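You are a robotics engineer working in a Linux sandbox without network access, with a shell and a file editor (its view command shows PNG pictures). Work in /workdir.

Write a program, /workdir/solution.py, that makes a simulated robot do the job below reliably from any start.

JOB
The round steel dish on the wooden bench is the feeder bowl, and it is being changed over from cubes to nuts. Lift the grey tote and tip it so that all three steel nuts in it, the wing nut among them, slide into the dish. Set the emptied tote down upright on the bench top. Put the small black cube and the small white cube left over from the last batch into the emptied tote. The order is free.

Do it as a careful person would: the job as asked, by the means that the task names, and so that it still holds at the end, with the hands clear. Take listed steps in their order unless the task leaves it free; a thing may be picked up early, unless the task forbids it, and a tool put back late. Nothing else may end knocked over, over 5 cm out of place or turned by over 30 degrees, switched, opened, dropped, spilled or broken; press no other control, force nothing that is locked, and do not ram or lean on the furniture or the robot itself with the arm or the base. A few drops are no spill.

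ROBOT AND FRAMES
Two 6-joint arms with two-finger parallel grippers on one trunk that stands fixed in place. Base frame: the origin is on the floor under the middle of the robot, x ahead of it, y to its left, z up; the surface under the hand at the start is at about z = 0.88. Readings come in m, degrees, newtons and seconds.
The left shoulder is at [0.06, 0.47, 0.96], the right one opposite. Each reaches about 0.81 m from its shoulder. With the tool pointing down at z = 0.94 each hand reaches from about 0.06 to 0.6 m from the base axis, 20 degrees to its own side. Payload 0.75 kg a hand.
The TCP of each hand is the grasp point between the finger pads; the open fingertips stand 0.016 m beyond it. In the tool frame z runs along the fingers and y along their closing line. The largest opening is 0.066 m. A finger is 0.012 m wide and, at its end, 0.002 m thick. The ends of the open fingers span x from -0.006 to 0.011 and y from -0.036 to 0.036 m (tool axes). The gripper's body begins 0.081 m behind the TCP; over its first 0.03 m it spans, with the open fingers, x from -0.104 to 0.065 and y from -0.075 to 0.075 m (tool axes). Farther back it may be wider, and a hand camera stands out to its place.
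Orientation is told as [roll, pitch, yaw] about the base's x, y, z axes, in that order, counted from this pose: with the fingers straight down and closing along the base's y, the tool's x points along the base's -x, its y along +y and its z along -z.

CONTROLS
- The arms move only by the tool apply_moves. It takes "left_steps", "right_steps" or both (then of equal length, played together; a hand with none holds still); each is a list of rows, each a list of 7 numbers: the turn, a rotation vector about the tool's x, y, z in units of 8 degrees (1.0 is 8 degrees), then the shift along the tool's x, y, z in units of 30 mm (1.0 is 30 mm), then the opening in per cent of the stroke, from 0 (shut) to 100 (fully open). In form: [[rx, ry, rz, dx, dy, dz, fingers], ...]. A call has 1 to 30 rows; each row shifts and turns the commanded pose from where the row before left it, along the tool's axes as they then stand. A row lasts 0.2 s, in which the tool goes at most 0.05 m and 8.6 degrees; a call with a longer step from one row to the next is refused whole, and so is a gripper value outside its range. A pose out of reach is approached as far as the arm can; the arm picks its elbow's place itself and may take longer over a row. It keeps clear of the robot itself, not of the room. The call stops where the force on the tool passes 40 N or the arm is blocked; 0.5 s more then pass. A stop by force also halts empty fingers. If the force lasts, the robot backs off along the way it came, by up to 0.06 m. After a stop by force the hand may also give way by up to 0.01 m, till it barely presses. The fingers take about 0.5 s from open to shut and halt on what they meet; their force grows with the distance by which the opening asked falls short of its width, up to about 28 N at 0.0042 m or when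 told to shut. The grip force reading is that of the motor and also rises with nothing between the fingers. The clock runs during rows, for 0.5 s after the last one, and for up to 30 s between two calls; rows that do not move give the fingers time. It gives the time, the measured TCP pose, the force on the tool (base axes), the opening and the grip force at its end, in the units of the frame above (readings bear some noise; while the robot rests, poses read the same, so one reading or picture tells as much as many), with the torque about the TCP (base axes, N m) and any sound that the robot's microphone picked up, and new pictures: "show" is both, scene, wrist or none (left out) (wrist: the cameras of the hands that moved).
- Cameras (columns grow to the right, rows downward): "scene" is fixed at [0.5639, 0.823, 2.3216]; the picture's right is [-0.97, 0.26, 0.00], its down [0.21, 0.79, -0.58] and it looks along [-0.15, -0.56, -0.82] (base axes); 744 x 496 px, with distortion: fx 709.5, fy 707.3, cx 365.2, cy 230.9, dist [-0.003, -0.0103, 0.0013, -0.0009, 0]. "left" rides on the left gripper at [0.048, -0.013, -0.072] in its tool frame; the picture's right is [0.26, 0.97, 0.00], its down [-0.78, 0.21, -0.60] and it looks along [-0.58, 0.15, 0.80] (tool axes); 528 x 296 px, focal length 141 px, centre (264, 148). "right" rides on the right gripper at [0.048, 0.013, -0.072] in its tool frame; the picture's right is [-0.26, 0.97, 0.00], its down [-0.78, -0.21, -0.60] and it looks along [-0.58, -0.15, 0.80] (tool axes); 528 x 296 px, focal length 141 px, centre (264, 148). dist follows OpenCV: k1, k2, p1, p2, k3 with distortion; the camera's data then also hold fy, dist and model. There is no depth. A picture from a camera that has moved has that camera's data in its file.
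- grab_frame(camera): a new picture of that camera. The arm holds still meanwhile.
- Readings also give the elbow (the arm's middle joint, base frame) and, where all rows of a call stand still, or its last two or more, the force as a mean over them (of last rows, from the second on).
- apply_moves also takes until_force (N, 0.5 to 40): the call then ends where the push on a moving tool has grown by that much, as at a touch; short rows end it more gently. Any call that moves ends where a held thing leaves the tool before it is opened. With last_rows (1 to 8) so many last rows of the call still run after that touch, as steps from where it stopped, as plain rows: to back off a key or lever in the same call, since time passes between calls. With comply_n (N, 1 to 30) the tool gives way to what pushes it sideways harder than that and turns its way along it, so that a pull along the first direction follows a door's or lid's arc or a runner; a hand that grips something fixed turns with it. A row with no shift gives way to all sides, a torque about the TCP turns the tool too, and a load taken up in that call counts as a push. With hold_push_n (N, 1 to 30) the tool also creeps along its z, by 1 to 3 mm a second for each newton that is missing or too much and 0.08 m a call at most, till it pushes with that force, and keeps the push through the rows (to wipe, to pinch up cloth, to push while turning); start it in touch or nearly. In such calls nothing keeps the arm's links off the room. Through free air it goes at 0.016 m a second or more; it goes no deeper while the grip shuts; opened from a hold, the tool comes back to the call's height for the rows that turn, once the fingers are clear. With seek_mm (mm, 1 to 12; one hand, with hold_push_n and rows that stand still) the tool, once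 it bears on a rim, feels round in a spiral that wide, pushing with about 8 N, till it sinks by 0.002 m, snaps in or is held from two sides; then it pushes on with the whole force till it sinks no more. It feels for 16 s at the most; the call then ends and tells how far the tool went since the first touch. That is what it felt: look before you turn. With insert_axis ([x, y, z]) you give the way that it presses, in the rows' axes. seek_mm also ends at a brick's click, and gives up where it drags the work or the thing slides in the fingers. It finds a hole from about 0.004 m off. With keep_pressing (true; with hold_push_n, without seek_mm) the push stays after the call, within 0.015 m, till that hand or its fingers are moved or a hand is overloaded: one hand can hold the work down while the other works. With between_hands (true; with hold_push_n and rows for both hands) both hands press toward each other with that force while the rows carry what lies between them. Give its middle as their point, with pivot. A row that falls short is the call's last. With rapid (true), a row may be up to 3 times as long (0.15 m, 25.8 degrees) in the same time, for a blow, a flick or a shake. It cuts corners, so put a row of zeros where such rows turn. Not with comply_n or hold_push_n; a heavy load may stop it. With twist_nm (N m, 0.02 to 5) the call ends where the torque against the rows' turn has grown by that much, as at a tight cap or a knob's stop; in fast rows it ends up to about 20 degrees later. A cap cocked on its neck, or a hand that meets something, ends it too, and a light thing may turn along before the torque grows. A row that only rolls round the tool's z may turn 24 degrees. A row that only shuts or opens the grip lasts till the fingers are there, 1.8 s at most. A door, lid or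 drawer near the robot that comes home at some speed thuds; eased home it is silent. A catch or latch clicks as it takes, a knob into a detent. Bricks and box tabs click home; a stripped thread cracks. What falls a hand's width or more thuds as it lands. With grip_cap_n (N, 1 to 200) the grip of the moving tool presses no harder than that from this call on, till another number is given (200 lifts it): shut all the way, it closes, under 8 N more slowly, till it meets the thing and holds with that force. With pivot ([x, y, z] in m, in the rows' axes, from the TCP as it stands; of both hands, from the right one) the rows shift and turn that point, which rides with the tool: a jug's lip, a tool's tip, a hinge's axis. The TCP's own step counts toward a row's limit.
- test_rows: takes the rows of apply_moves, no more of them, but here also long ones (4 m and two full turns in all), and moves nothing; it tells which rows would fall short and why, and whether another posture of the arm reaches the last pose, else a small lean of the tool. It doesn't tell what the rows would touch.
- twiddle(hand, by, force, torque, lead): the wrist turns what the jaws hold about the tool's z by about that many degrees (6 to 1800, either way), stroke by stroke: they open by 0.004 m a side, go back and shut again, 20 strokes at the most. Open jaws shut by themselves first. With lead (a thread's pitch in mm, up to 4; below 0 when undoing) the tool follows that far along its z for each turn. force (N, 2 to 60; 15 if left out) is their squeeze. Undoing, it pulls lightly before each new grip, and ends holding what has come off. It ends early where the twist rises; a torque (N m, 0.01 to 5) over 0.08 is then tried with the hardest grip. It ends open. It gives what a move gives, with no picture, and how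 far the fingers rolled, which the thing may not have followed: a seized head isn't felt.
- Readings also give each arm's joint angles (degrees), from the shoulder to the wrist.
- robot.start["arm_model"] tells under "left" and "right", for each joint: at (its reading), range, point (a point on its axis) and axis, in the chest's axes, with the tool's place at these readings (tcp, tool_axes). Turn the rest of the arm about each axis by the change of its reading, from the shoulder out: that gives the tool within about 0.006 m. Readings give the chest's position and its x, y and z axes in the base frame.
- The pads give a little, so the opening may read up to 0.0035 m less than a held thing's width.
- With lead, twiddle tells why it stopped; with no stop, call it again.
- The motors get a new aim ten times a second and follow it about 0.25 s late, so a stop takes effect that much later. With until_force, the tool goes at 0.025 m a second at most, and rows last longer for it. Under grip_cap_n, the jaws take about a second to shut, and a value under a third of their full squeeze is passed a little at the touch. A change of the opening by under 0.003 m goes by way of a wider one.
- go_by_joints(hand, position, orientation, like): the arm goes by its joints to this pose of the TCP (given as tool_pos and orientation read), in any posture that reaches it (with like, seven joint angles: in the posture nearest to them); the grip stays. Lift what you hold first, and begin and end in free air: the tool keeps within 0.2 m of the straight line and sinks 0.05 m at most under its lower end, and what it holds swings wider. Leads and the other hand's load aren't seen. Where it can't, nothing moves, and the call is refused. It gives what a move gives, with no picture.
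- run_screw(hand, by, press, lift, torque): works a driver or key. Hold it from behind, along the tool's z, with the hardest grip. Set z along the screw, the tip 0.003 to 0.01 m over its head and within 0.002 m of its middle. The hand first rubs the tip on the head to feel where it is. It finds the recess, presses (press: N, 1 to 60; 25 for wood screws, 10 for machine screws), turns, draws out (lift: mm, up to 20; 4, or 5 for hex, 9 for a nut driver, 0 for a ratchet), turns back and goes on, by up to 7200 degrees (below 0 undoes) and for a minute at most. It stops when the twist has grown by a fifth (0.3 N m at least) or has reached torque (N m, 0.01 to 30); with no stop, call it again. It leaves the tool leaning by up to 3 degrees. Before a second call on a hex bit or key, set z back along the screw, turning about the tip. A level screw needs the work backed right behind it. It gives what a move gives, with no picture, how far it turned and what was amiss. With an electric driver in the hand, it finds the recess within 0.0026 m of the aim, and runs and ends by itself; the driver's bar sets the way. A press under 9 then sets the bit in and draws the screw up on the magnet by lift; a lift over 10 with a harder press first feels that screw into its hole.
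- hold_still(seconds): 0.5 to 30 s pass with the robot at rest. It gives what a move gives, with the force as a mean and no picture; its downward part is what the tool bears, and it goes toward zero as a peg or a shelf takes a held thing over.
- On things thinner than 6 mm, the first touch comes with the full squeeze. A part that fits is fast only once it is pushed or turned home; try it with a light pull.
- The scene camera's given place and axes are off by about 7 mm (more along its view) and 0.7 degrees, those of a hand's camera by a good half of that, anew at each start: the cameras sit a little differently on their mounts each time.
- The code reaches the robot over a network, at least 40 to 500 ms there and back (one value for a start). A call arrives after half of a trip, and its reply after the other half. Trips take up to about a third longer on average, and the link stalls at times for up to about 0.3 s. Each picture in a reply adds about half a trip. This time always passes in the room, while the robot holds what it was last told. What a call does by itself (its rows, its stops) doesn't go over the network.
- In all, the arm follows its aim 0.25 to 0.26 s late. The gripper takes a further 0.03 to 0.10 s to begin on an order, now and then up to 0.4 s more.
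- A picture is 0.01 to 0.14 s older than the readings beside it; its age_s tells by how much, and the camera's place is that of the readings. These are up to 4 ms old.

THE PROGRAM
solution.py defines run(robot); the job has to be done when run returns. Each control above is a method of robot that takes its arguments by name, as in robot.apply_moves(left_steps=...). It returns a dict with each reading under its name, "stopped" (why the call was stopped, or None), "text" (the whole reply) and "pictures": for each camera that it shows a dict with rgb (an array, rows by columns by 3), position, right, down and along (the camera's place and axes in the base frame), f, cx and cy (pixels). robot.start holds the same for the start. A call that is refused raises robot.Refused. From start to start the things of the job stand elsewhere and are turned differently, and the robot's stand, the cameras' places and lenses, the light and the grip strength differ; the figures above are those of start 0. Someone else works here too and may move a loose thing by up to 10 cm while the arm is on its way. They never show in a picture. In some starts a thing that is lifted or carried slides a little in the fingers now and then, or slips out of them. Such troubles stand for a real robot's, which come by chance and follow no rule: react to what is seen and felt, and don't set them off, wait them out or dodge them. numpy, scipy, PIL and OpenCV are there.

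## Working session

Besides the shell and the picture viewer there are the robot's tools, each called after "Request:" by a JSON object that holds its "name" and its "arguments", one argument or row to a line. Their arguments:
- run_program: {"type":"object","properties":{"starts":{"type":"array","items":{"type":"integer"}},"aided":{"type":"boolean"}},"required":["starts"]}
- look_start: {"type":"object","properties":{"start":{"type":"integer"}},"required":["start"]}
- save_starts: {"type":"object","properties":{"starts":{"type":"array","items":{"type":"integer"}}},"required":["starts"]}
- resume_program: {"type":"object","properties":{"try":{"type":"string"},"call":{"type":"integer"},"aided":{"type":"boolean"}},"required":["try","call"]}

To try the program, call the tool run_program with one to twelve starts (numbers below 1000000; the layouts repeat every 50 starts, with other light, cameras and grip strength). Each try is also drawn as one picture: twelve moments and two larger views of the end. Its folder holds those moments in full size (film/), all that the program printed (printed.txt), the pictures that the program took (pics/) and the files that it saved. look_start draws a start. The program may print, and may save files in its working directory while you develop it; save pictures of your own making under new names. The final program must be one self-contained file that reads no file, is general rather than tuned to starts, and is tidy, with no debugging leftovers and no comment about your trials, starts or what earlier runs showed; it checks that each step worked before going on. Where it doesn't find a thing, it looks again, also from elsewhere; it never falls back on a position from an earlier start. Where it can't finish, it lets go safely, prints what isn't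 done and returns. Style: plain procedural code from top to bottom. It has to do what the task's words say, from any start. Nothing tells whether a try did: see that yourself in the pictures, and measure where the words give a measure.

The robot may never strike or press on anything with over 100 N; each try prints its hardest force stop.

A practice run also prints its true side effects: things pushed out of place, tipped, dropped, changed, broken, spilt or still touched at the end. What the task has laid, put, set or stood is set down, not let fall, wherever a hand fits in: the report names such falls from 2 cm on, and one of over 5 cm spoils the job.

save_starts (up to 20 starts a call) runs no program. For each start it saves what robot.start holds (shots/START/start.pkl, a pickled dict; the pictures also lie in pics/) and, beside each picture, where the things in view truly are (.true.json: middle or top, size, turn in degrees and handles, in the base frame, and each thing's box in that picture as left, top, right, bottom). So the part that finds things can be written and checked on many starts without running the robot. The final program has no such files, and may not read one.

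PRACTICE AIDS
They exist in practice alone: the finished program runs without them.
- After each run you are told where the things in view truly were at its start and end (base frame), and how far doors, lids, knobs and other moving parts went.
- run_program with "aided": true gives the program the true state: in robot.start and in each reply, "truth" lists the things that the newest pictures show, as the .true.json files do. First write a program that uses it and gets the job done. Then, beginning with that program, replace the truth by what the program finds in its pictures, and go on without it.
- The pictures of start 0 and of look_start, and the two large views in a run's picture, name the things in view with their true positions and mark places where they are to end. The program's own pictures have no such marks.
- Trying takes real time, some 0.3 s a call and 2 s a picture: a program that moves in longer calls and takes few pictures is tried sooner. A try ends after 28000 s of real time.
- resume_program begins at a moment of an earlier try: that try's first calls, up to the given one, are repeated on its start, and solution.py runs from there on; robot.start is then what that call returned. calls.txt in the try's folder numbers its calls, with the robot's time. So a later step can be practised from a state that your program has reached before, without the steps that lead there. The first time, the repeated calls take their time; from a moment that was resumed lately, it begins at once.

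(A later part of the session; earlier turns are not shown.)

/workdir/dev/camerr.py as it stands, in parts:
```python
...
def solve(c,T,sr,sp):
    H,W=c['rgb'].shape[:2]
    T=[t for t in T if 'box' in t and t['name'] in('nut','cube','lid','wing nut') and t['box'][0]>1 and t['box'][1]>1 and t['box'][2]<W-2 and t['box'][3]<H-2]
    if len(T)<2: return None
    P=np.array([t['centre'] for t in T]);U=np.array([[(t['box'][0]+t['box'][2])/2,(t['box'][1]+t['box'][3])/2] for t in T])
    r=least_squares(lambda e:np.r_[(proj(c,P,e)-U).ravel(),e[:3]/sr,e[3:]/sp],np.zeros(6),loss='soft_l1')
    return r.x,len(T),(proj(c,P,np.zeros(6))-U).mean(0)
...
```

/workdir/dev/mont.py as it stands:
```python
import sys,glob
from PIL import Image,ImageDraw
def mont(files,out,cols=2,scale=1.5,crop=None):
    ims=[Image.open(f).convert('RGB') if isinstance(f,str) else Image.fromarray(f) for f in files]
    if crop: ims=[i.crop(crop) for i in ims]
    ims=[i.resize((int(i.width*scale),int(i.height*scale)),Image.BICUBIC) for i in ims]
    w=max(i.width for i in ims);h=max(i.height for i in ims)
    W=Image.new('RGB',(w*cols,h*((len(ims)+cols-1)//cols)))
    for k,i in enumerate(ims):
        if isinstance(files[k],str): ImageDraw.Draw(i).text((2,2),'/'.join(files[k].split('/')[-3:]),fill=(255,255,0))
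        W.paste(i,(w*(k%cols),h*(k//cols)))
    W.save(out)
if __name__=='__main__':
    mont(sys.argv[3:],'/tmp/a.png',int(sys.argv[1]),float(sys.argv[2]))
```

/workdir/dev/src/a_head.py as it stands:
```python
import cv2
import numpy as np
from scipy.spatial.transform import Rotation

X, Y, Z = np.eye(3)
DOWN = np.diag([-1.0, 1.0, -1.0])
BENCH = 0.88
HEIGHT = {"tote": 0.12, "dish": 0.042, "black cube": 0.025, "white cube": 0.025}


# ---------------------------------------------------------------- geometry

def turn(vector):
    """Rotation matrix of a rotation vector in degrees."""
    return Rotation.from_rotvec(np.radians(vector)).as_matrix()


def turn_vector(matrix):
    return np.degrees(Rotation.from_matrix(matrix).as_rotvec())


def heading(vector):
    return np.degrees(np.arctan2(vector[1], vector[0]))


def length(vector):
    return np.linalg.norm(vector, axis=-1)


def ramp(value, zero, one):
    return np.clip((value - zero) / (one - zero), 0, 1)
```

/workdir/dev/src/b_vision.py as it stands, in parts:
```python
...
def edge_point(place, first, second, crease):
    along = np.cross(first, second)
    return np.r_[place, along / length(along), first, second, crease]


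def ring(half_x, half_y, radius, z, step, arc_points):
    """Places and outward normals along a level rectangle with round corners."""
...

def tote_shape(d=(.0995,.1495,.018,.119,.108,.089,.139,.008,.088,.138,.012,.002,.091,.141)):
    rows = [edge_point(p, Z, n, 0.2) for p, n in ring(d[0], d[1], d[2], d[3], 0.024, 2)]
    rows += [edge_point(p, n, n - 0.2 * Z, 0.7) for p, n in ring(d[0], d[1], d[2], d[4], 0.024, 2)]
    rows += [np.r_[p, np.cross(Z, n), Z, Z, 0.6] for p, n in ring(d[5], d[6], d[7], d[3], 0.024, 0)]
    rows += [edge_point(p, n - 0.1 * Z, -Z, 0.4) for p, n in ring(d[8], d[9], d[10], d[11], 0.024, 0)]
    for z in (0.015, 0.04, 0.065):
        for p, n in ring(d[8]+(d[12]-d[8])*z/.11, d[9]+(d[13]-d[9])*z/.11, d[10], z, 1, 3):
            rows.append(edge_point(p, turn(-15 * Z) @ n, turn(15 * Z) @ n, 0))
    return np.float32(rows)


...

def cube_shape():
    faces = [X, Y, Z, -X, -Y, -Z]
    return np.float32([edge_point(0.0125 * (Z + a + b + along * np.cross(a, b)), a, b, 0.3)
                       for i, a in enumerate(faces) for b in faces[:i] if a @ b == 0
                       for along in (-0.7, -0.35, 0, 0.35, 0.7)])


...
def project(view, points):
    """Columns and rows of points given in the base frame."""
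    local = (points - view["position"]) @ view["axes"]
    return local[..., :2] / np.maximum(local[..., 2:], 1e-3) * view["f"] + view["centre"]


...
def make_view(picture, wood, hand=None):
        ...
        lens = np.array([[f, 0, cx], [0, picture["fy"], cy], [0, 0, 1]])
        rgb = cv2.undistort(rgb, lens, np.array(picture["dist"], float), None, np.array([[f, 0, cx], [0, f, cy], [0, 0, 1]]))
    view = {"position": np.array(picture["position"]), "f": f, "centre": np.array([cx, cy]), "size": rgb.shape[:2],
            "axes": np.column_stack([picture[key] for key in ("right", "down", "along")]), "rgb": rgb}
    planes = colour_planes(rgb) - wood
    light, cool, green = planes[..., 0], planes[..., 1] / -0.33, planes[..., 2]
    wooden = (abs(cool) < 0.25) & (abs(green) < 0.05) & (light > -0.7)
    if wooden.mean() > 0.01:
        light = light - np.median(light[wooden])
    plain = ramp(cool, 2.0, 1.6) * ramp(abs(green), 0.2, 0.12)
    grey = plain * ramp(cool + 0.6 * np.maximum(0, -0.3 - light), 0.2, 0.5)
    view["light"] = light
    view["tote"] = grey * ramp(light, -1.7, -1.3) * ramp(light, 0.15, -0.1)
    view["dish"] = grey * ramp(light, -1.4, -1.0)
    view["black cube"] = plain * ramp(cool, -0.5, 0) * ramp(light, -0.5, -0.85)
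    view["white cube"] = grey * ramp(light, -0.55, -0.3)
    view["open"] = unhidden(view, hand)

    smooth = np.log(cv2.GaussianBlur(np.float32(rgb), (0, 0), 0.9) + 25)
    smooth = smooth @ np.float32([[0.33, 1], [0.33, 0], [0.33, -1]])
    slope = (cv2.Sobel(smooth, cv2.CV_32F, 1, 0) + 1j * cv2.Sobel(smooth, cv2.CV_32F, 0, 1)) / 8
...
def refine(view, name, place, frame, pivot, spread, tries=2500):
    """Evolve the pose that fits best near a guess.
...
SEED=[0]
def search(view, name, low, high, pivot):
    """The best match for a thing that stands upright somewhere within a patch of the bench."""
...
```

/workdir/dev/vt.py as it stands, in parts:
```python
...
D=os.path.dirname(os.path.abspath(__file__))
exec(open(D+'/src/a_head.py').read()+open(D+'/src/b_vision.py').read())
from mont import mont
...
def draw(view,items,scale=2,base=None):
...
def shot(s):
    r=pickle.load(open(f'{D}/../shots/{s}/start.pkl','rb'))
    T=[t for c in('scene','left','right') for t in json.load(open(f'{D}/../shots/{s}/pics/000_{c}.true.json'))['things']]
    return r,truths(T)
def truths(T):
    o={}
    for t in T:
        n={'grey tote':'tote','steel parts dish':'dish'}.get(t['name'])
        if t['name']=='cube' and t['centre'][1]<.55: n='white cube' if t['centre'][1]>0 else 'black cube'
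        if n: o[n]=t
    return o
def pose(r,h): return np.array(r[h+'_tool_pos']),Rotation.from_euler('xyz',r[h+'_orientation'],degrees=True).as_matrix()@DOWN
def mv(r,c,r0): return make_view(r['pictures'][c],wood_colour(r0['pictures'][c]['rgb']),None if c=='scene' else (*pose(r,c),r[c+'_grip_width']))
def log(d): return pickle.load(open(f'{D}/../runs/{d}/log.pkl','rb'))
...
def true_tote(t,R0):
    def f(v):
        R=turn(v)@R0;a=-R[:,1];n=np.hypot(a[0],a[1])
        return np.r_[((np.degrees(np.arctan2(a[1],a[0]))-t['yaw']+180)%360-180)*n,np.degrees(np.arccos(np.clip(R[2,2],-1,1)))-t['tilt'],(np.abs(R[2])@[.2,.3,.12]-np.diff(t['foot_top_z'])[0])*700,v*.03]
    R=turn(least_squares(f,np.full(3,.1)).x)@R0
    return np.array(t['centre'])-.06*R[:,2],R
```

View /tmp/a.png

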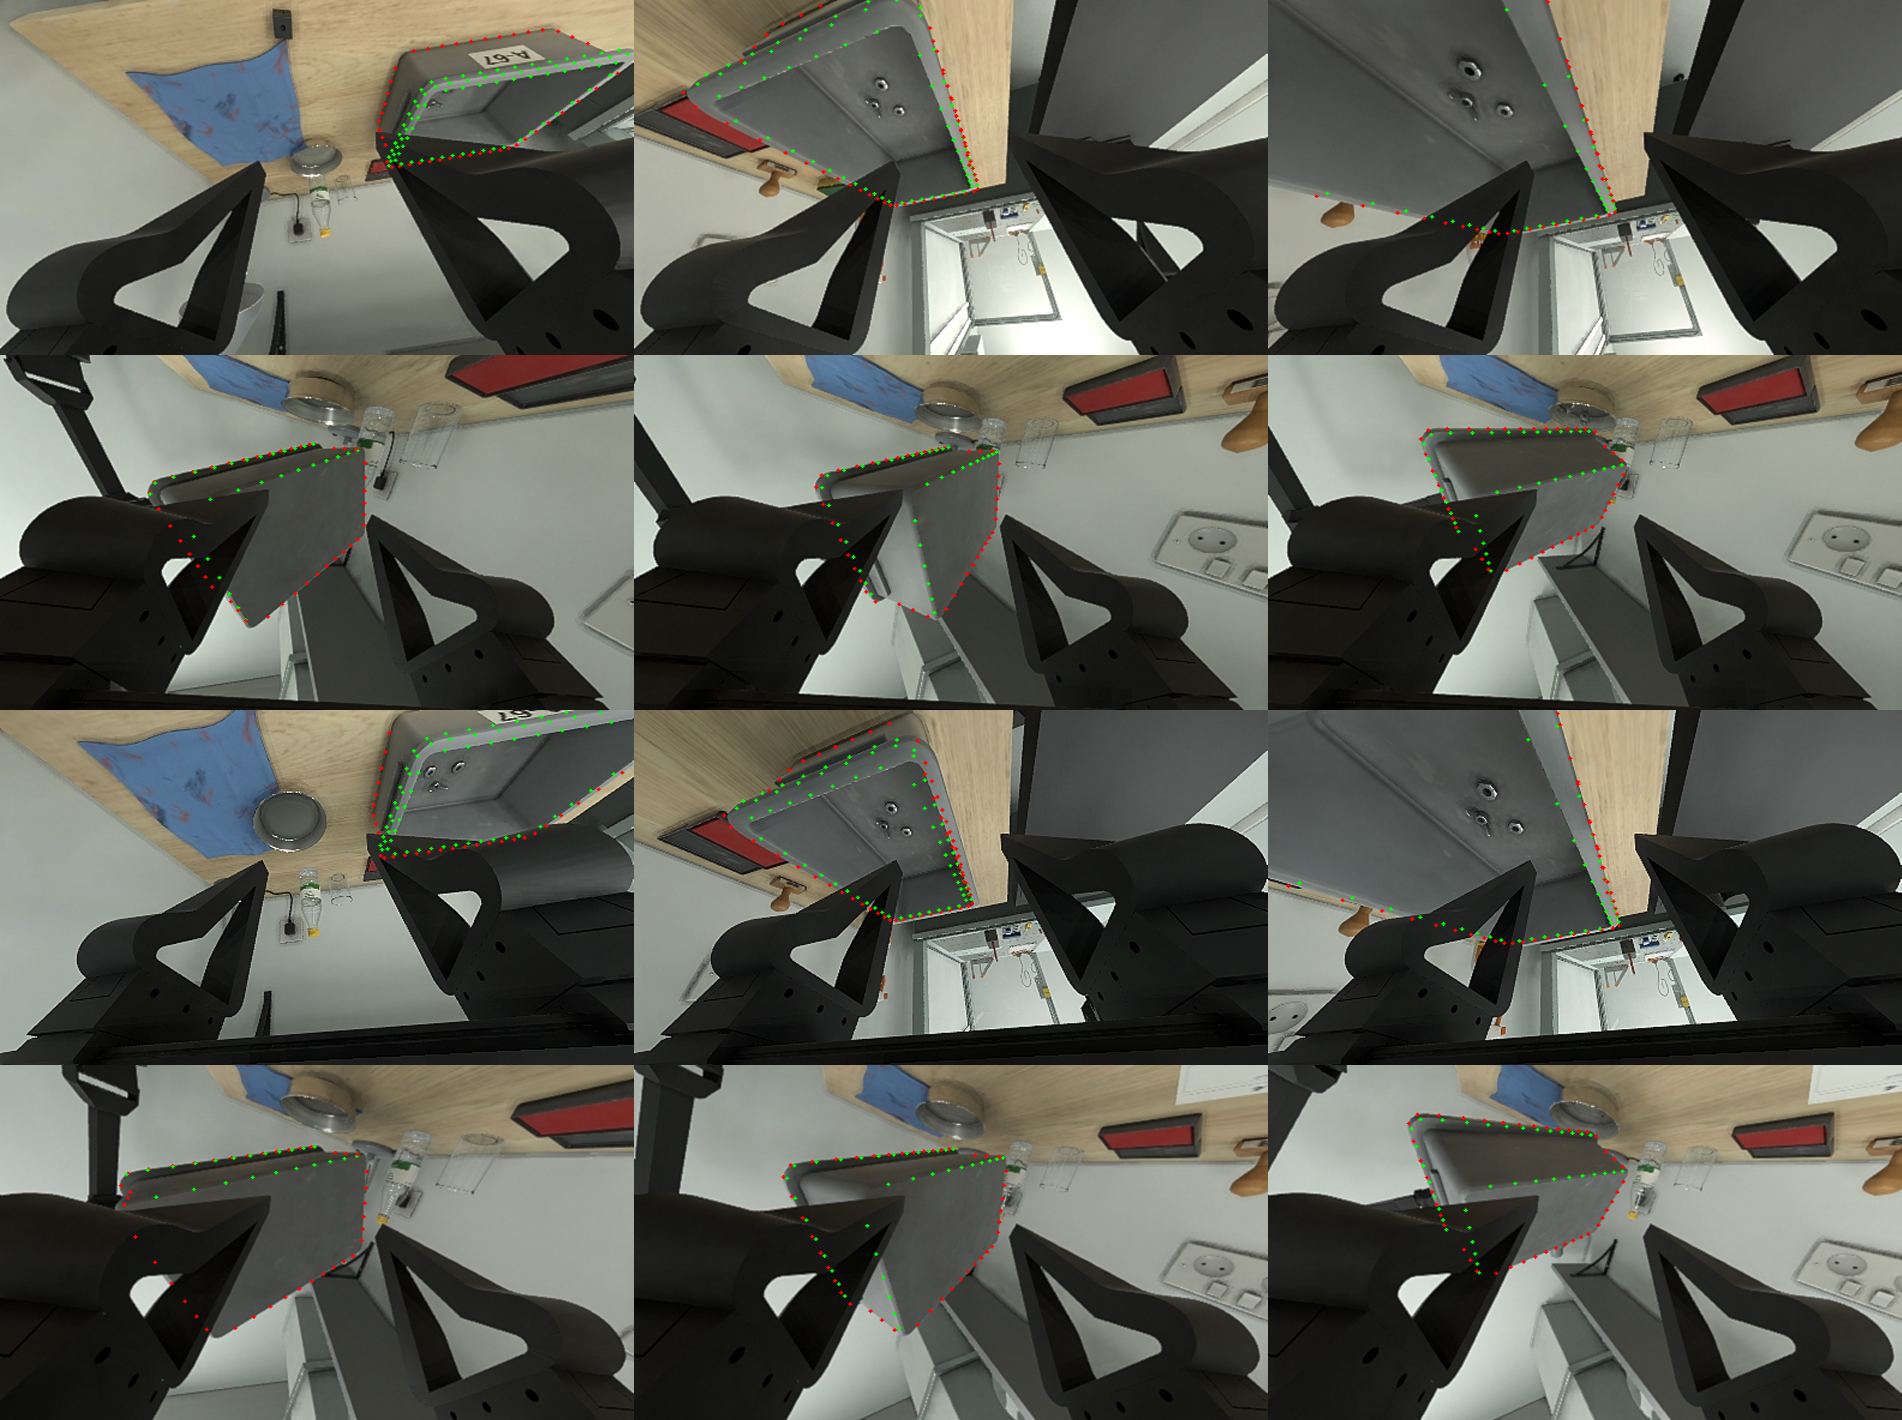

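```bash
cd /workdir/dev; cat > t4.py <<'E'
from vt import *
from scipy.ndimage import map_coordinates
data=[x for x in pickle.load(open('/tmp/data.pkl','rb')) if x[1]['fit']>.54]
for s in range(0,50,2):
    r,T=shot(s);v=mv(r,'scene',r);m=search(v,'tote',[.35,-.1],[.55,.1],None)
    if m['fit']>.62: data.append(({k:v[k] for k in('position','f','centre','axes','rgb','open')},m,'scene'))
d=np.array([.0995,.1495,.018,.119,.108,.089,.139,.008,.088,.138,.012,.002,.091,.141]);d0=d.copy()
def shp(d):
    s=tote_shape(d).astype(float);return s
for it in range(8):
    S0=shp(d);dS=[]
    for k in range(len(d)):
        e=d.copy();e[k]+=2e-5;s=shp(e);dS.append((s[:,:3]-S0[:,:3])/2e-5 if len(s)==len(S0) else 0*S0[:,:3])
    H=np.eye(len(d))/.002**2;g=(d0-d)/.002**2;res=[];keep=[]
    for v,m,c in data:
        sm=np.log(cv2.GaussianBlur(np.float32(v['rgb']),(0,0),.6)+60)
        eye=m['frame'].T@(v['position']-m['place']);a=((eye-S0[:,:3])*S0[:,6:9]).sum(1)>0;b=((eye-S0[:,:3])*S0[:,9:12]).sum(1)>0
        P=m['place']+S0[:,:3]@m['frame'].T;uv=project(v,P);t=project(v,P+1e-4*S0[:,3:6]@m['frame'].T)-uv;n=t[:,::-1]*[1,-1]/length(t)[:,None]
        w=((a!=b)+(a&b)*(S0[:,12]>.5)*.5)*map_coordinates(v['open'],uv.T[::-1],order=0)
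        o=np.linspace(-2.5,2.5,21);q=uv[:,None]+o[:,None]*n[:,None]
        f=lambda q:np.stack([map_coordinates(sm[...,k],q.transpose(2,0,1)[::-1],order=1) for k in range(3)],-1)
        gr=length(f(q+.7*n[:,None])-f(q-.7*n[:,None]));k=gr.argmax(1);r=o[k];w=w*(k>0)*(k<20)*(gr.max(1)>.06)/(1+r**2)
        J=np.array([((project(v,P+1e-5*e)-uv)*n).sum(1)/1e-5 for e in [*np.eye(3),*[np.cross(ax,P-m['place']) for ax in np.eye(3)],*[x@m['frame'].T for x in dS]]]).T
        A=J.T@(J*w[:,None])*4;bb=J.T@(w*r)*4;Ai=np.linalg.inv(A[:6,:6]+np.diag([1e4]*3+[300]*3))
        H+=A[6:,6:]-A[6:,:6]@Ai@A[:6,6:];g+=bb[6:]-A[6:,:6]@Ai@bb[:6];keep.append((Ai,A[:6,6:],bb[:6]));res+=list(r[w>0])
    dd=np.linalg.solve(H,g);d+=dd
    for (v,m,c),(Ai,B,b) in zip(data,keep):
        x=Ai@(b-B@dd);m['place']=m['place']+x[:3];m['frame']=turn(np.degrees(x[3:]))@m['frame']
    print(np.round(d*1000,1),np.mean(np.abs(res)))
E
python3 t4.py
```

```text
[ 99.1 149.2  20.9 119.2 109.8  87.5 137.3   8.   88.6 138.   12.5   2.5  89.9 140.3] 0.6216666666666667
[ 99.3 149.4  21.5 118.2 109.4  87.3 136.9   8.   89.2 138.9  14.4   2.6  89.8 140.6] 0.48582217155884866
[ 99.4 149.4  21.7 117.8 109.3  87.3 136.8   8.   89.3 139.2  14.8   2.3  89.8 140.5] 0.4559630378284724
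[ 99.4 149.6  21.9 117.7 109.3  87.2 136.9   8.   89.2 139.3  14.6   2.1  89.9 140.5] 0.4399079930994825
[ 99.5 149.7  22.  117.6 109.3  87.2 137.    8.   89.2 139.5  14.7   2.1  89.7 140.8] 0.4305354558610709
[ 99.5 149.6  22.  117.5 109.3  87.2 136.9   8.   89.1 139.4  14.4   2.   89.8 140.5] 0.434331797235023
[ 99.5 149.9  22.1 117.5 109.4  87.2 137.1   8.   89.2 139.5  14.7   2.1  89.7 140.8] 0.4225811123986095
[ 99.5 149.7  21.9 117.5 109.3  87.2 136.9   8.   89.1 139.5  14.5   2.   89.8 140.5] 0.4242358708189158
```

```bash
cd /workdir/dev; python3 - <<'E'
s=open('src/b_vision.py').read()
a=s.index('def tote_shape');b=s.index('def cube_shape')
s=s[:a]+'''def tote_shape():
    rows = [edge_point(p, Z, n, 0.2) for p, n in ring(0.0995, 0.1495, 0.022, 0.1175, 0.024, 2)]
    rows += [edge_point(p, n, n - 0.2 * Z, 0.7) for p, n in ring(0.0995, 0.1495, 0.022, 0.1093, 0.024, 2)]
    rows += [np.r_[p, np.cross(Z, n), Z, Z, 0.6] for p, n in ring(0.087, 0.137, 0.01, 0.1175, 0.024, 0)]
    rows += [edge_point(p, n - 0.11 * Z, -Z, 0.4) for p, n in ring(0.0893, 0.1395, 0.0145, 0.002, 0.024, 0)]
    rows += [edge_point(p, turn(-15 * Z) @ n - 0.01 / (0.11 - z) * Z, turn(15 * Z) @ n - 0.01 / (0.11 - z) * Z, 0)
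             for z in (0.015, 0.04, 0.065) for p, n in ring(0.0895, 0.14, 0.0145, z, 1, 3)]
    return np.float32(rows)


def dish_shape():
    return np.float32([edge_point(p, Z, 0.01 * n - Z, 1) for p, n in ring(0.075, 0.075, 0.075, 0.041, 1, 12)])


'''+s[b:]
open('src/b_vision.py','w').write(s)
E
cat > t5.py <<'E'
from vt import *
ims=[]
GP=np.array([-.09,0,.08]);LIP=np.array([.088,.138,.12])
for d in sorted(os.listdir('../runs')):
  if d[:3] not in('007',): continue
  L=log(d);print(d)
  G=turn(-8*Y)@turn(20*X)@turn(90*Z)@DOWN
  for t,r in L:
    c='left' if t in('lview','th102','th114','th132') else 'right'
    if t in('above','near','lview','th102','th114') and c in r['pictures'] and not(c=='left' and '47' in d):
        v=mv(r,c,L[0][1]);p,R=pose(r,'right');T=truths(r['truth'])
        tp,tR=true_tote(T['tote'],R@G.T if c=='left' else np.eye(3));E=[];F=[];E2=[];F2=[]
        for SEED[0] in range(6):
            if c=='right':
                m=refine(v,'tote',tp+[.01,-.01,0],tR,p,[.02,.02,.008,4,3,3,0]);E.append(np.r_[(m['place']+m['frame']@GP-tp-tR@GP)*1000,turn_vector(m['frame']@tR.T)])
            else:
                m=refine(v,'tote',p-R@G.T@GP,R@G.T,p,[.02,.02,.02,0,6,6,6],6000)
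                dp=np.r_[T['dish']['centre'][:2],T['dish']['foot_top_z'][1]-.042]
                k=refine(v,'dish',dp+[.01,.01,0],np.eye(3),pose(r,c)[0],[.02,.02,.008,0,3,3,0]);F2.append(k['fit'])
                E.append((m['place']+m['frame']@LIP-tp-tR@LIP)*1000);E2.append((k['place']+k['frame'][:,2]*.042-dp-.042*Z)*1000)
            F.append(m['fit'])
        print('  ',t,f'{min(F):.2f}-{max(F):.2f}',np.round(np.median(E,0)),'range',np.round(np.ptp(E,axis=0)),*((f'dish {min(F2):.2f}-{max(F2):.2f}',np.round(np.median(E2,0)),np.round(np.ptp(E2,axis=0)),'REL',np.round(np.median(E,0)-np.median(E2,0))) if E2 else ()))
E
python3 t5.py
```

```text
007_start14
   above 0.52-0.53 [-1. -2. -1. -0.  0.  3.] range [0. 0. 1. 0. 1. 0.]
   near 0.64-0.64 [  3. -12.  -1.   0.  -1.   3.] range [ 0. 23.  3.  2.  0.  0.]
   lview 0.71-0.71 [ -6. -10.  -6.] range [0. 1. 0.] dish 0.73-0.74 [-1. -8. -8.] [0. 1. 0.] REL [-5. -1.  1.]
   lview 0.57-0.57 [-5. -9. -6.] range [1. 0. 0.] dish 0.77-0.77 [ 0. -8. -8.] [1. 2. 1.] REL [-5. -1.  2.]
   th102 0.58-0.58 [ 0. -2. -8.] range [0. 0. 0.] dish 0.67-0.67 [-0. -7. -9.] [0. 1. 0.] REL [1. 6. 1.]
   th114 0.58-0.58 [-1. -6. -7.] range [1. 1. 1.] dish 0.64-0.64 [  1. -11.  -9.] [1. 3. 1.] REL [-2.  5.  2.]
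007_start15
   above 0.60-0.61 [ 2. -7.  0. -1. -2.  1.] range [0. 0. 1. 0. 0. 0.]
   near 0.58-0.65 [  1. -14.   5.  -1.  -0.   2.] range [ 1. 12.  2.  2.  1.  1.]
   lview 0.65-0.65 [  5. -12.   2.] range [2. 2. 0.] dish 0.60-0.60 [  4. -12.  -3.] [0. 1. 0.] REL [ 2. -0.  5.]
   lview 0.62-0.62 [ 8. -4.  1.] range [1. 1. 0.] dish 0.67-0.67 [  9. -12.  -4.] [0. 1. 0.] REL [-1.  8.  5.]
   th102 0.53-0.53 [ 5. -8.  1.] range [0. 0. 0.] dish 0.63-0.63 [  8. -10.  -3.] [0. 1. 0.] REL [-2.  2.  4.]
   th114 0.60-0.60 [ 4. -5.  1.] range [0. 1. 0.] dish 0.60-0.60 [ 6. -9. -3.] [0. 1. 0.] REL [-2.  3.  4.]
007_start21
   above 0.55-0.57 [ 14.  15. -12.   3.  -2.   2.] range [0. 1. 2. 0. 1. 0.]
   near 0.74-0.74 [-2.  4. -2.  2. -1.  2.] range [0. 0. 0. 0. 0. 0.]
   lview 0.71-0.71 [-5.  4. -7.] range [1. 4. 1.] dish 0.63-0.65 [ -2.  -2. -14.] [0. 1. 0.] REL [-3.  6.  7.]
   lview 0.59-0.59 [ 1.  2. -5.] range [0. 0. 0.] dish 0.76-0.77 [  4.  -8. -12.] [0. 1. 0.] REL [-4. 10.  7.]
   th102 0.64-0.64 [ 1. -1. -3.] range [0. 0. 0.] dish 0.67-0.68 [  3.  -6. -11.] [1. 1. 0.] REL [-2.  4.  7.]
   th114 0.59-0.59 [ 0. -1. -3.] range [0. 1. 0.] dish 0.60-0.62 [ -0.  -0. -10.] [4. 5. 1.] REL [ 1. -1.  7.]
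007_start3
   above 0.70-0.70 [ 3. -9.  6.  2.  2. -4.] range [0. 0. 1. 0. 0. 0.]
   near 0.64-0.65 [ 4.  3.  7.  1.  3. -5.] range [1. 4. 1. 0. 0. 0.]
   lview 0.65-0.65 [24. -0. 19.] range [1. 0. 0.] dish 0.63-0.64 [20. -6. 18.] [0. 1. 0.] REL [4. 6. 1.]
   lview 0.61-0.61 [19.  1.  8.] range [0. 0. 0.] dish 0.67-0.67 [20. -4.  5.] [1. 1. 1.] REL [-1.  5.  3.]
   th102 0.53-0.53 [17.  3.  8.] range [0. 1. 0.] dish 0.58-0.58 [17.  0.  6.] [1. 2. 1.] REL [-0.  2.  3.]
   th114 0.56-0.56 [16.  1.  8.] range [0. 1. 0.] dish 0.63-0.63 [18. -1.  6.] [1. 1. 0.] REL [-1.  2.  2.]
007_start38
   above 0.56-0.57 [ 13.   9. -12.   1.  -2.   1.] range [0. 0. 0. 0. 0. 0.]
   near 0.63-0.63 [-2. -6. -0.  1. -2.  1.] range [1. 1. 1. 1. 1. 0.]
   lview 0.65-0.66 [-22. -16. -12.] range [ 0. 16.  2.] dish 0.79-0.79 [-21. -21. -12.] [0. 1. 0.] REL [-1.  6. -1.]
   lview 0.62-0.62 [-12. -19.  -3.] range [0. 0. 0.] dish 0.81-0.82 [ -8. -26.  -4.] [0. 1. 0.] REL [-4.  7.  1.]
   th102 0.60-0.60 [-10. -18.  -2.] range [0. 1. 0.] dish 0.71-0.71 [ -8. -25.  -5.] [1. 1. 0.] REL [-2.  7.  3.]
   th114 0.57-0.57 [-11. -19.  -4.] range [0. 0. 0.] dish 0.70-0.70 [ -8. -24.  -5.] [0. 1. 0.] REL [-3.  6.  1.]
007_start47
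   above 0.52-0.52 [ 5.  3.  4.  2.  0. -1.] range [14.  4.  7.  1.  1.  0.]
   near 0.64-0.64 [-2.  2.  6.  2.  0. -1.] range [0. 6. 1. 1. 0. 0.]
```

```bash
cd /workdir/dev; cat > t6.py <<'E'
from vt import *
ims=[]
for d,tag in(('007_start21','above'),('007_start38','above'),('007_start14','above')):
  L=log(d)
  for t,r in L:
    if t==tag:
        v=mv(r,'right',L[0][1]);p,R=pose(r,'right');T=truths(r['truth']);tp,tR=true_tote(T['tote'],np.eye(3))
        m=refine(v,'tote',tp+[.01,-.01,0],tR,p,[.02,.02,.008,4,3,3,0])
        ims+=[draw(v,[('tote',m)],2)[:400,:660],cv2.resize(np.uint8(np.dstack([v['edges']*255,v['tote']*200,v['tote']*200])),None,fx=2,fy=2)[:400,:660]]
mont(ims,'/tmp/a.png',2,1)
E
python3 t6.py
```

```text
(no output)
```

View /tmp/a.png

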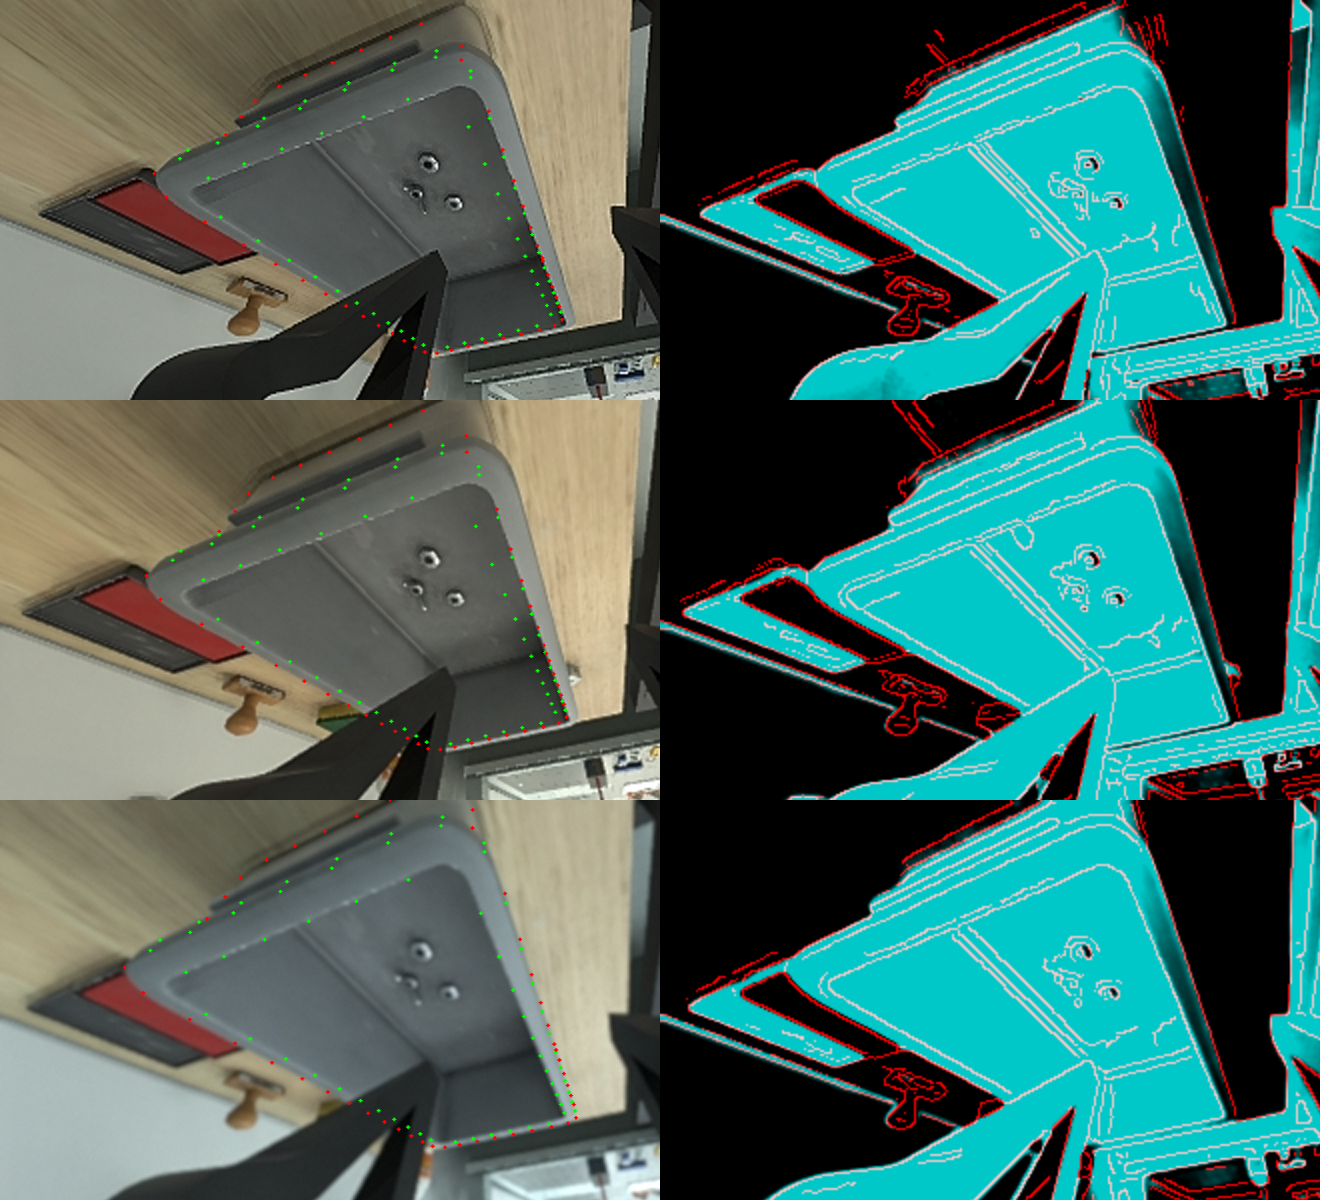

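```bash
cd /workdir/dev; sed -i 's/light = light - np.median(light\[wooden\])/light = light - np.percentile(light[wooden], 65)/; s/ramp(light, 0.15, -0.1)/ramp(light, 0.5, 0.25)/; s/ring(0.075, 0.075, 0.075, 0.041, 1, 12)/ring(0.074, 0.074, 0.074, 0.039, 1, 12)/' src/b_vision.py; python3 t5.py | grep -E "above|near|th102"
cat > t7.py <<'E'
from vt import *
ims=[]
for d in sorted(os.listdir('../runs')):
  if d[:3] not in('006',): continue
  L=log(d);print(d)
  for t,r in L:
    for c,n in(('right','black cube'),('left','white cube')):
      if t in('cube_hi','cube_lo','cube_in') and c in r['pictures']:
        v=mv(r,c,L[0][1]);p,R=pose(r,c);T=truths(r['truth']);E=[];F=[]
        if n not in T: continue
        tp=np.r_[T[n]['centre'][:2],T[n]['foot_top_z'][0]];tR=turn(T[n]['yaw']*Z)
        for SEED[0] in range(4):
            m=search(v,n,tp-.12+SEED[0]*.002,tp+.12,p)
            m=refine(v,n,m['place'],m['frame'],p,[.006,.006,.006,5,2,2,0],600)
            E.append(np.r_[(m['place']-tp)*1000,turn_vector(m['frame']@turn(-heading(m['frame'][:,0])*Z))[:2],(heading(m['frame'][:,0])-T[n]['yaw']+45)%90-45]);F.append(m['fit'])
        print('  ',c,t,f'{min(F):.2f}-{max(F):.2f}',np.round(np.median(E,0)),'range',np.round(np.ptp(E,axis=0)))
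        u=np.int32(project(v,tp+.0125*Z)*3);im=np.pad(draw(v,[(n,m)],3),((200,200),(200,200),(0,0)));ims.append(im[u[1]+80:u[1]+320,u[0]+80:u[0]+320])
mont(ims,'/tmp/a.png',8,1)
E
python3 t7.py
```

```text
   above 0.65-0.66 [-1. -2. -1. -0.  0.  3.] range [0. 0. 1. 0. 0. 0.]
   near 0.63-0.63 [ 3. 10. -3. -1. -1.  2.] range [0. 0. 0. 0. 0. 0.]
   th102 0.45-0.45 [ 0. -1. -8.] range [0. 1. 0.] dish 0.67-0.67 [-2. -3. -5.] [0. 1. 0.] REL [ 3.  1. -3.]
   above 0.70-0.71 [ 2. -7.  0. -1. -1.  1.] range [0. 0. 1. 0. 0. 0.]
   near 0.56-0.58 [  1. -19.   6.  -1.  -0.   2.] range [ 1. 20.  1.  2.  0.  1.]
   th102 0.41-0.41 [ 5. -8.  1.] range [0. 1. 0.] dish 0.63-0.63 [ 5. -5.  0.] [0. 1. 0.] REL [-0. -4.  1.]
   above 0.68-0.69 [-4.  9.  4.  2.  0.  2.] range [1. 2. 4. 0. 2. 1.]
   near 0.74-0.74 [-2.  4. -2.  2. -1.  2.] range [0. 0. 0. 0. 0. 0.]
   th102 0.46-0.46 [ 1. -1. -3.] range [0. 0. 0.] dish 0.68-0.68 [ 1. -1. -7.] [0. 0. 0.] REL [-0. -0.  4.]
   above 0.72-0.72 [ 3. -9.  6.  2.  2. -4.] range [0. 0. 0. 0. 0. 0.]
   near 0.64-0.65 [ 4.  5.  7.  1.  3. -5.] range [1. 4. 1. 0. 0. 0.]
   th102 0.45-0.45 [20.  0.  7.] range [3. 3. 1.] dish 0.58-0.60 [15.  3.  9.] [2. 3. 1.] REL [ 4. -2. -2.]
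   above 0.62-0.64 [-2.  6. -1.  0. -1.  1.] range [1. 2. 1. 1. 1. 0.]
   near 0.62-0.66 [ -2. -16.  -1.   2.  -2.   1.] range [ 1. 26.  1.  3.  1.  1.]
   th102 0.47-0.47 [-10. -18.  -2.] range [0. 0. 0.] dish 0.71-0.72 [-11. -21.  -1.] [0. 1. 0.] REL [ 0.  3. -1.]
   above 0.64-0.64 [-2.  2.  7.  1.  0. -1.] range [0. 0. 0. 0. 0. 0.]
   near 0.65-0.65 [-2.  7.  6.  2.  0. -1.] range [0. 0. 0. 0. 0. 0.]
006_start0
   right cube_hi 0.83-0.83 [ -6.   6. -11.   2.  -0.   2.] range [0. 0. 0. 0. 0. 0.]
   right cube_lo 0.89-0.89 [-4.  3. -5.  1.  0.  1.] range [0. 0. 0. 0. 0. 0.]
   right cube_in 0.82-0.82 [-4.  2. -1.  0.  2.  0.] range [0. 0. 0. 0. 0. 0.]
   left cube_hi 0.83-0.83 [ -1. -21.  -2.  -3.  -1.   1.] range [0. 0. 1. 0. 0. 0.]
   left cube_lo 0.89-0.89 [ -1. -10.   1.  -2.   0.   3.] range [0. 0. 0. 0. 0. 0.]
   left cube_in 0.79-0.79 [ 0. -7.  1. -4. -0.  2.] range [0. 0. 0. 0. 0. 0.]
006_start12
   right cube_hi 0.80-0.80 [  2.  10. -12.   1.  -0.  -3.] range [0. 0. 0. 0. 0. 0.]
   right cube_lo 0.79-0.79 [ 3.  7. -9. -0.  1. -3.] range [0. 0. 0. 0. 1. 0.]
   right cube_in 0.69-0.69 [ 4.  5. -7.  0.  0. -3.] range [0. 0. 0. 0. 0. 0.]
   left cube_hi 0.86-0.86 [-8. -3.  0. -2. -1. -1.] range [0. 0. 1. 0. 0. 0.]
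   left cube_lo 0.85-0.85 [-3.  4.  0. -0.  2.  0.] range [0. 0. 0. 0. 0. 0.]
   left cube_in 0.73-0.73 [-1.  7.  2.  0.  0.  4.] range [0. 0. 0. 0. 0. 0.]
006_start3
   right cube_hi 0.83-0.83 [ -4.  -5. -14.   1.   2.  -5.] range [0. 0. 0. 1. 0. 0.]
   right cube_lo 0.83-0.83 [  4. -12.  -7.   1.   2.  -6.] range [0. 0. 0. 0. 0. 0.]
   right cube_in 0.72-0.73 [110. -69.   2.  -0.  -1.   3.] range [25.  9.  3.  2.  2.  2.]
   left cube_hi 0.87-0.87 [  2. -11.  -9.  -4.  -1.   1.] range [0. 0. 1. 0. 0. 0.]
   left cube_lo 0.87-0.87 [ 7. -3. -8. -3. -0.  2.] range [0. 0. 0. 0. 0. 0.]
   left cube_in 0.73-0.73 [11.  1. -9.  1.  0.  5.] range [0. 0. 0. 0. 0. 0.]
006_start5
   right cube_hi 0.83-0.83 [-17.  15. -16.   0.   1.  -9.] range [0. 0. 1. 0. 0. 0.]
   right cube_lo 0.57-0.84 [ -6.   2. -16.   4.   3.  -9.] range [99. 42.  5.  8.  2.  1.]
   right cube_in 0.72-0.73 [91. 85.  4.  4.  3.  5.] range [14.  7.  3.  0.  2.  0.]
   left cube_hi 0.87-0.87 [13. 13.  0.  3. -2. -3.] range [0. 0. 0. 0. 0. 0.]
   left cube_lo 0.79-0.79 [ 8.  5.  1.  3. -4. -3.] range [0. 0. 0. 0. 0. 0.]
   left cube_in 0.52-0.55 [ 8.  2. -0.  3. -4. -2.] range [2. 1. 1. 0. 4. 5.]
006_start8
   right cube_hi 0.84-0.84 [ 31.  -5. -12.  -2.  -4.   5.] range [0. 0. 0. 0. 0. 0.]
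   right cube_lo 0.87-0.87 [17.  3. -4. -4. -5.  7.] range [0. 0. 0. 0. 0. 0.]
   right cube_in 0.81-0.82 [ 9.  6. -1. -4. -1.  6.] range [1. 0. 0. 1. 2. 1.]
   left cube_hi 0.83-0.84 [ 5.  0. -1. -2. -4. -2.] range [0. 0. 1. 1. 0. 0.]
   left cube_lo 0.86-0.87 [ 2.  2.  2.  1.  1. -2.] range [0. 0. 0. 0. 0. 0.]
   left cube_in 0.82-0.83 [ 3.  5.  1.  4. -1.  2.] range [0. 0. 0. 1. 0. 1.]
006_start9
   right cube_hi 0.83-0.84 [ 11.  -6. -11.  -2.  -2.   3.] range [0. 0. 1. 0. 0. 0.]
   right cube_lo 0.80-0.80 [ 7. -1. -8. -3. -2.  3.] range [0. 0. 0. 0. 0. 0.]
   right cube_in 0.72-0.72 [ 5.  0. -5. -2. -2.  3.] range [0. 0. 0. 0. 0. 0.]
   left cube_hi 0.88-0.88 [-3. -8. -0. -2. -2. -2.] range [0. 0. 0. 0. 0. 0.]
   left cube_lo 0.79-0.79 [-0. -4. -2. -2. -0. -0.] range [0. 0. 0. 0. 0. 0.]
   left cube_in 0.75-0.75 [ 1. -3. -2. -2. -1. -1.] range [0. 0. 0. 0. 0. 0.]
```

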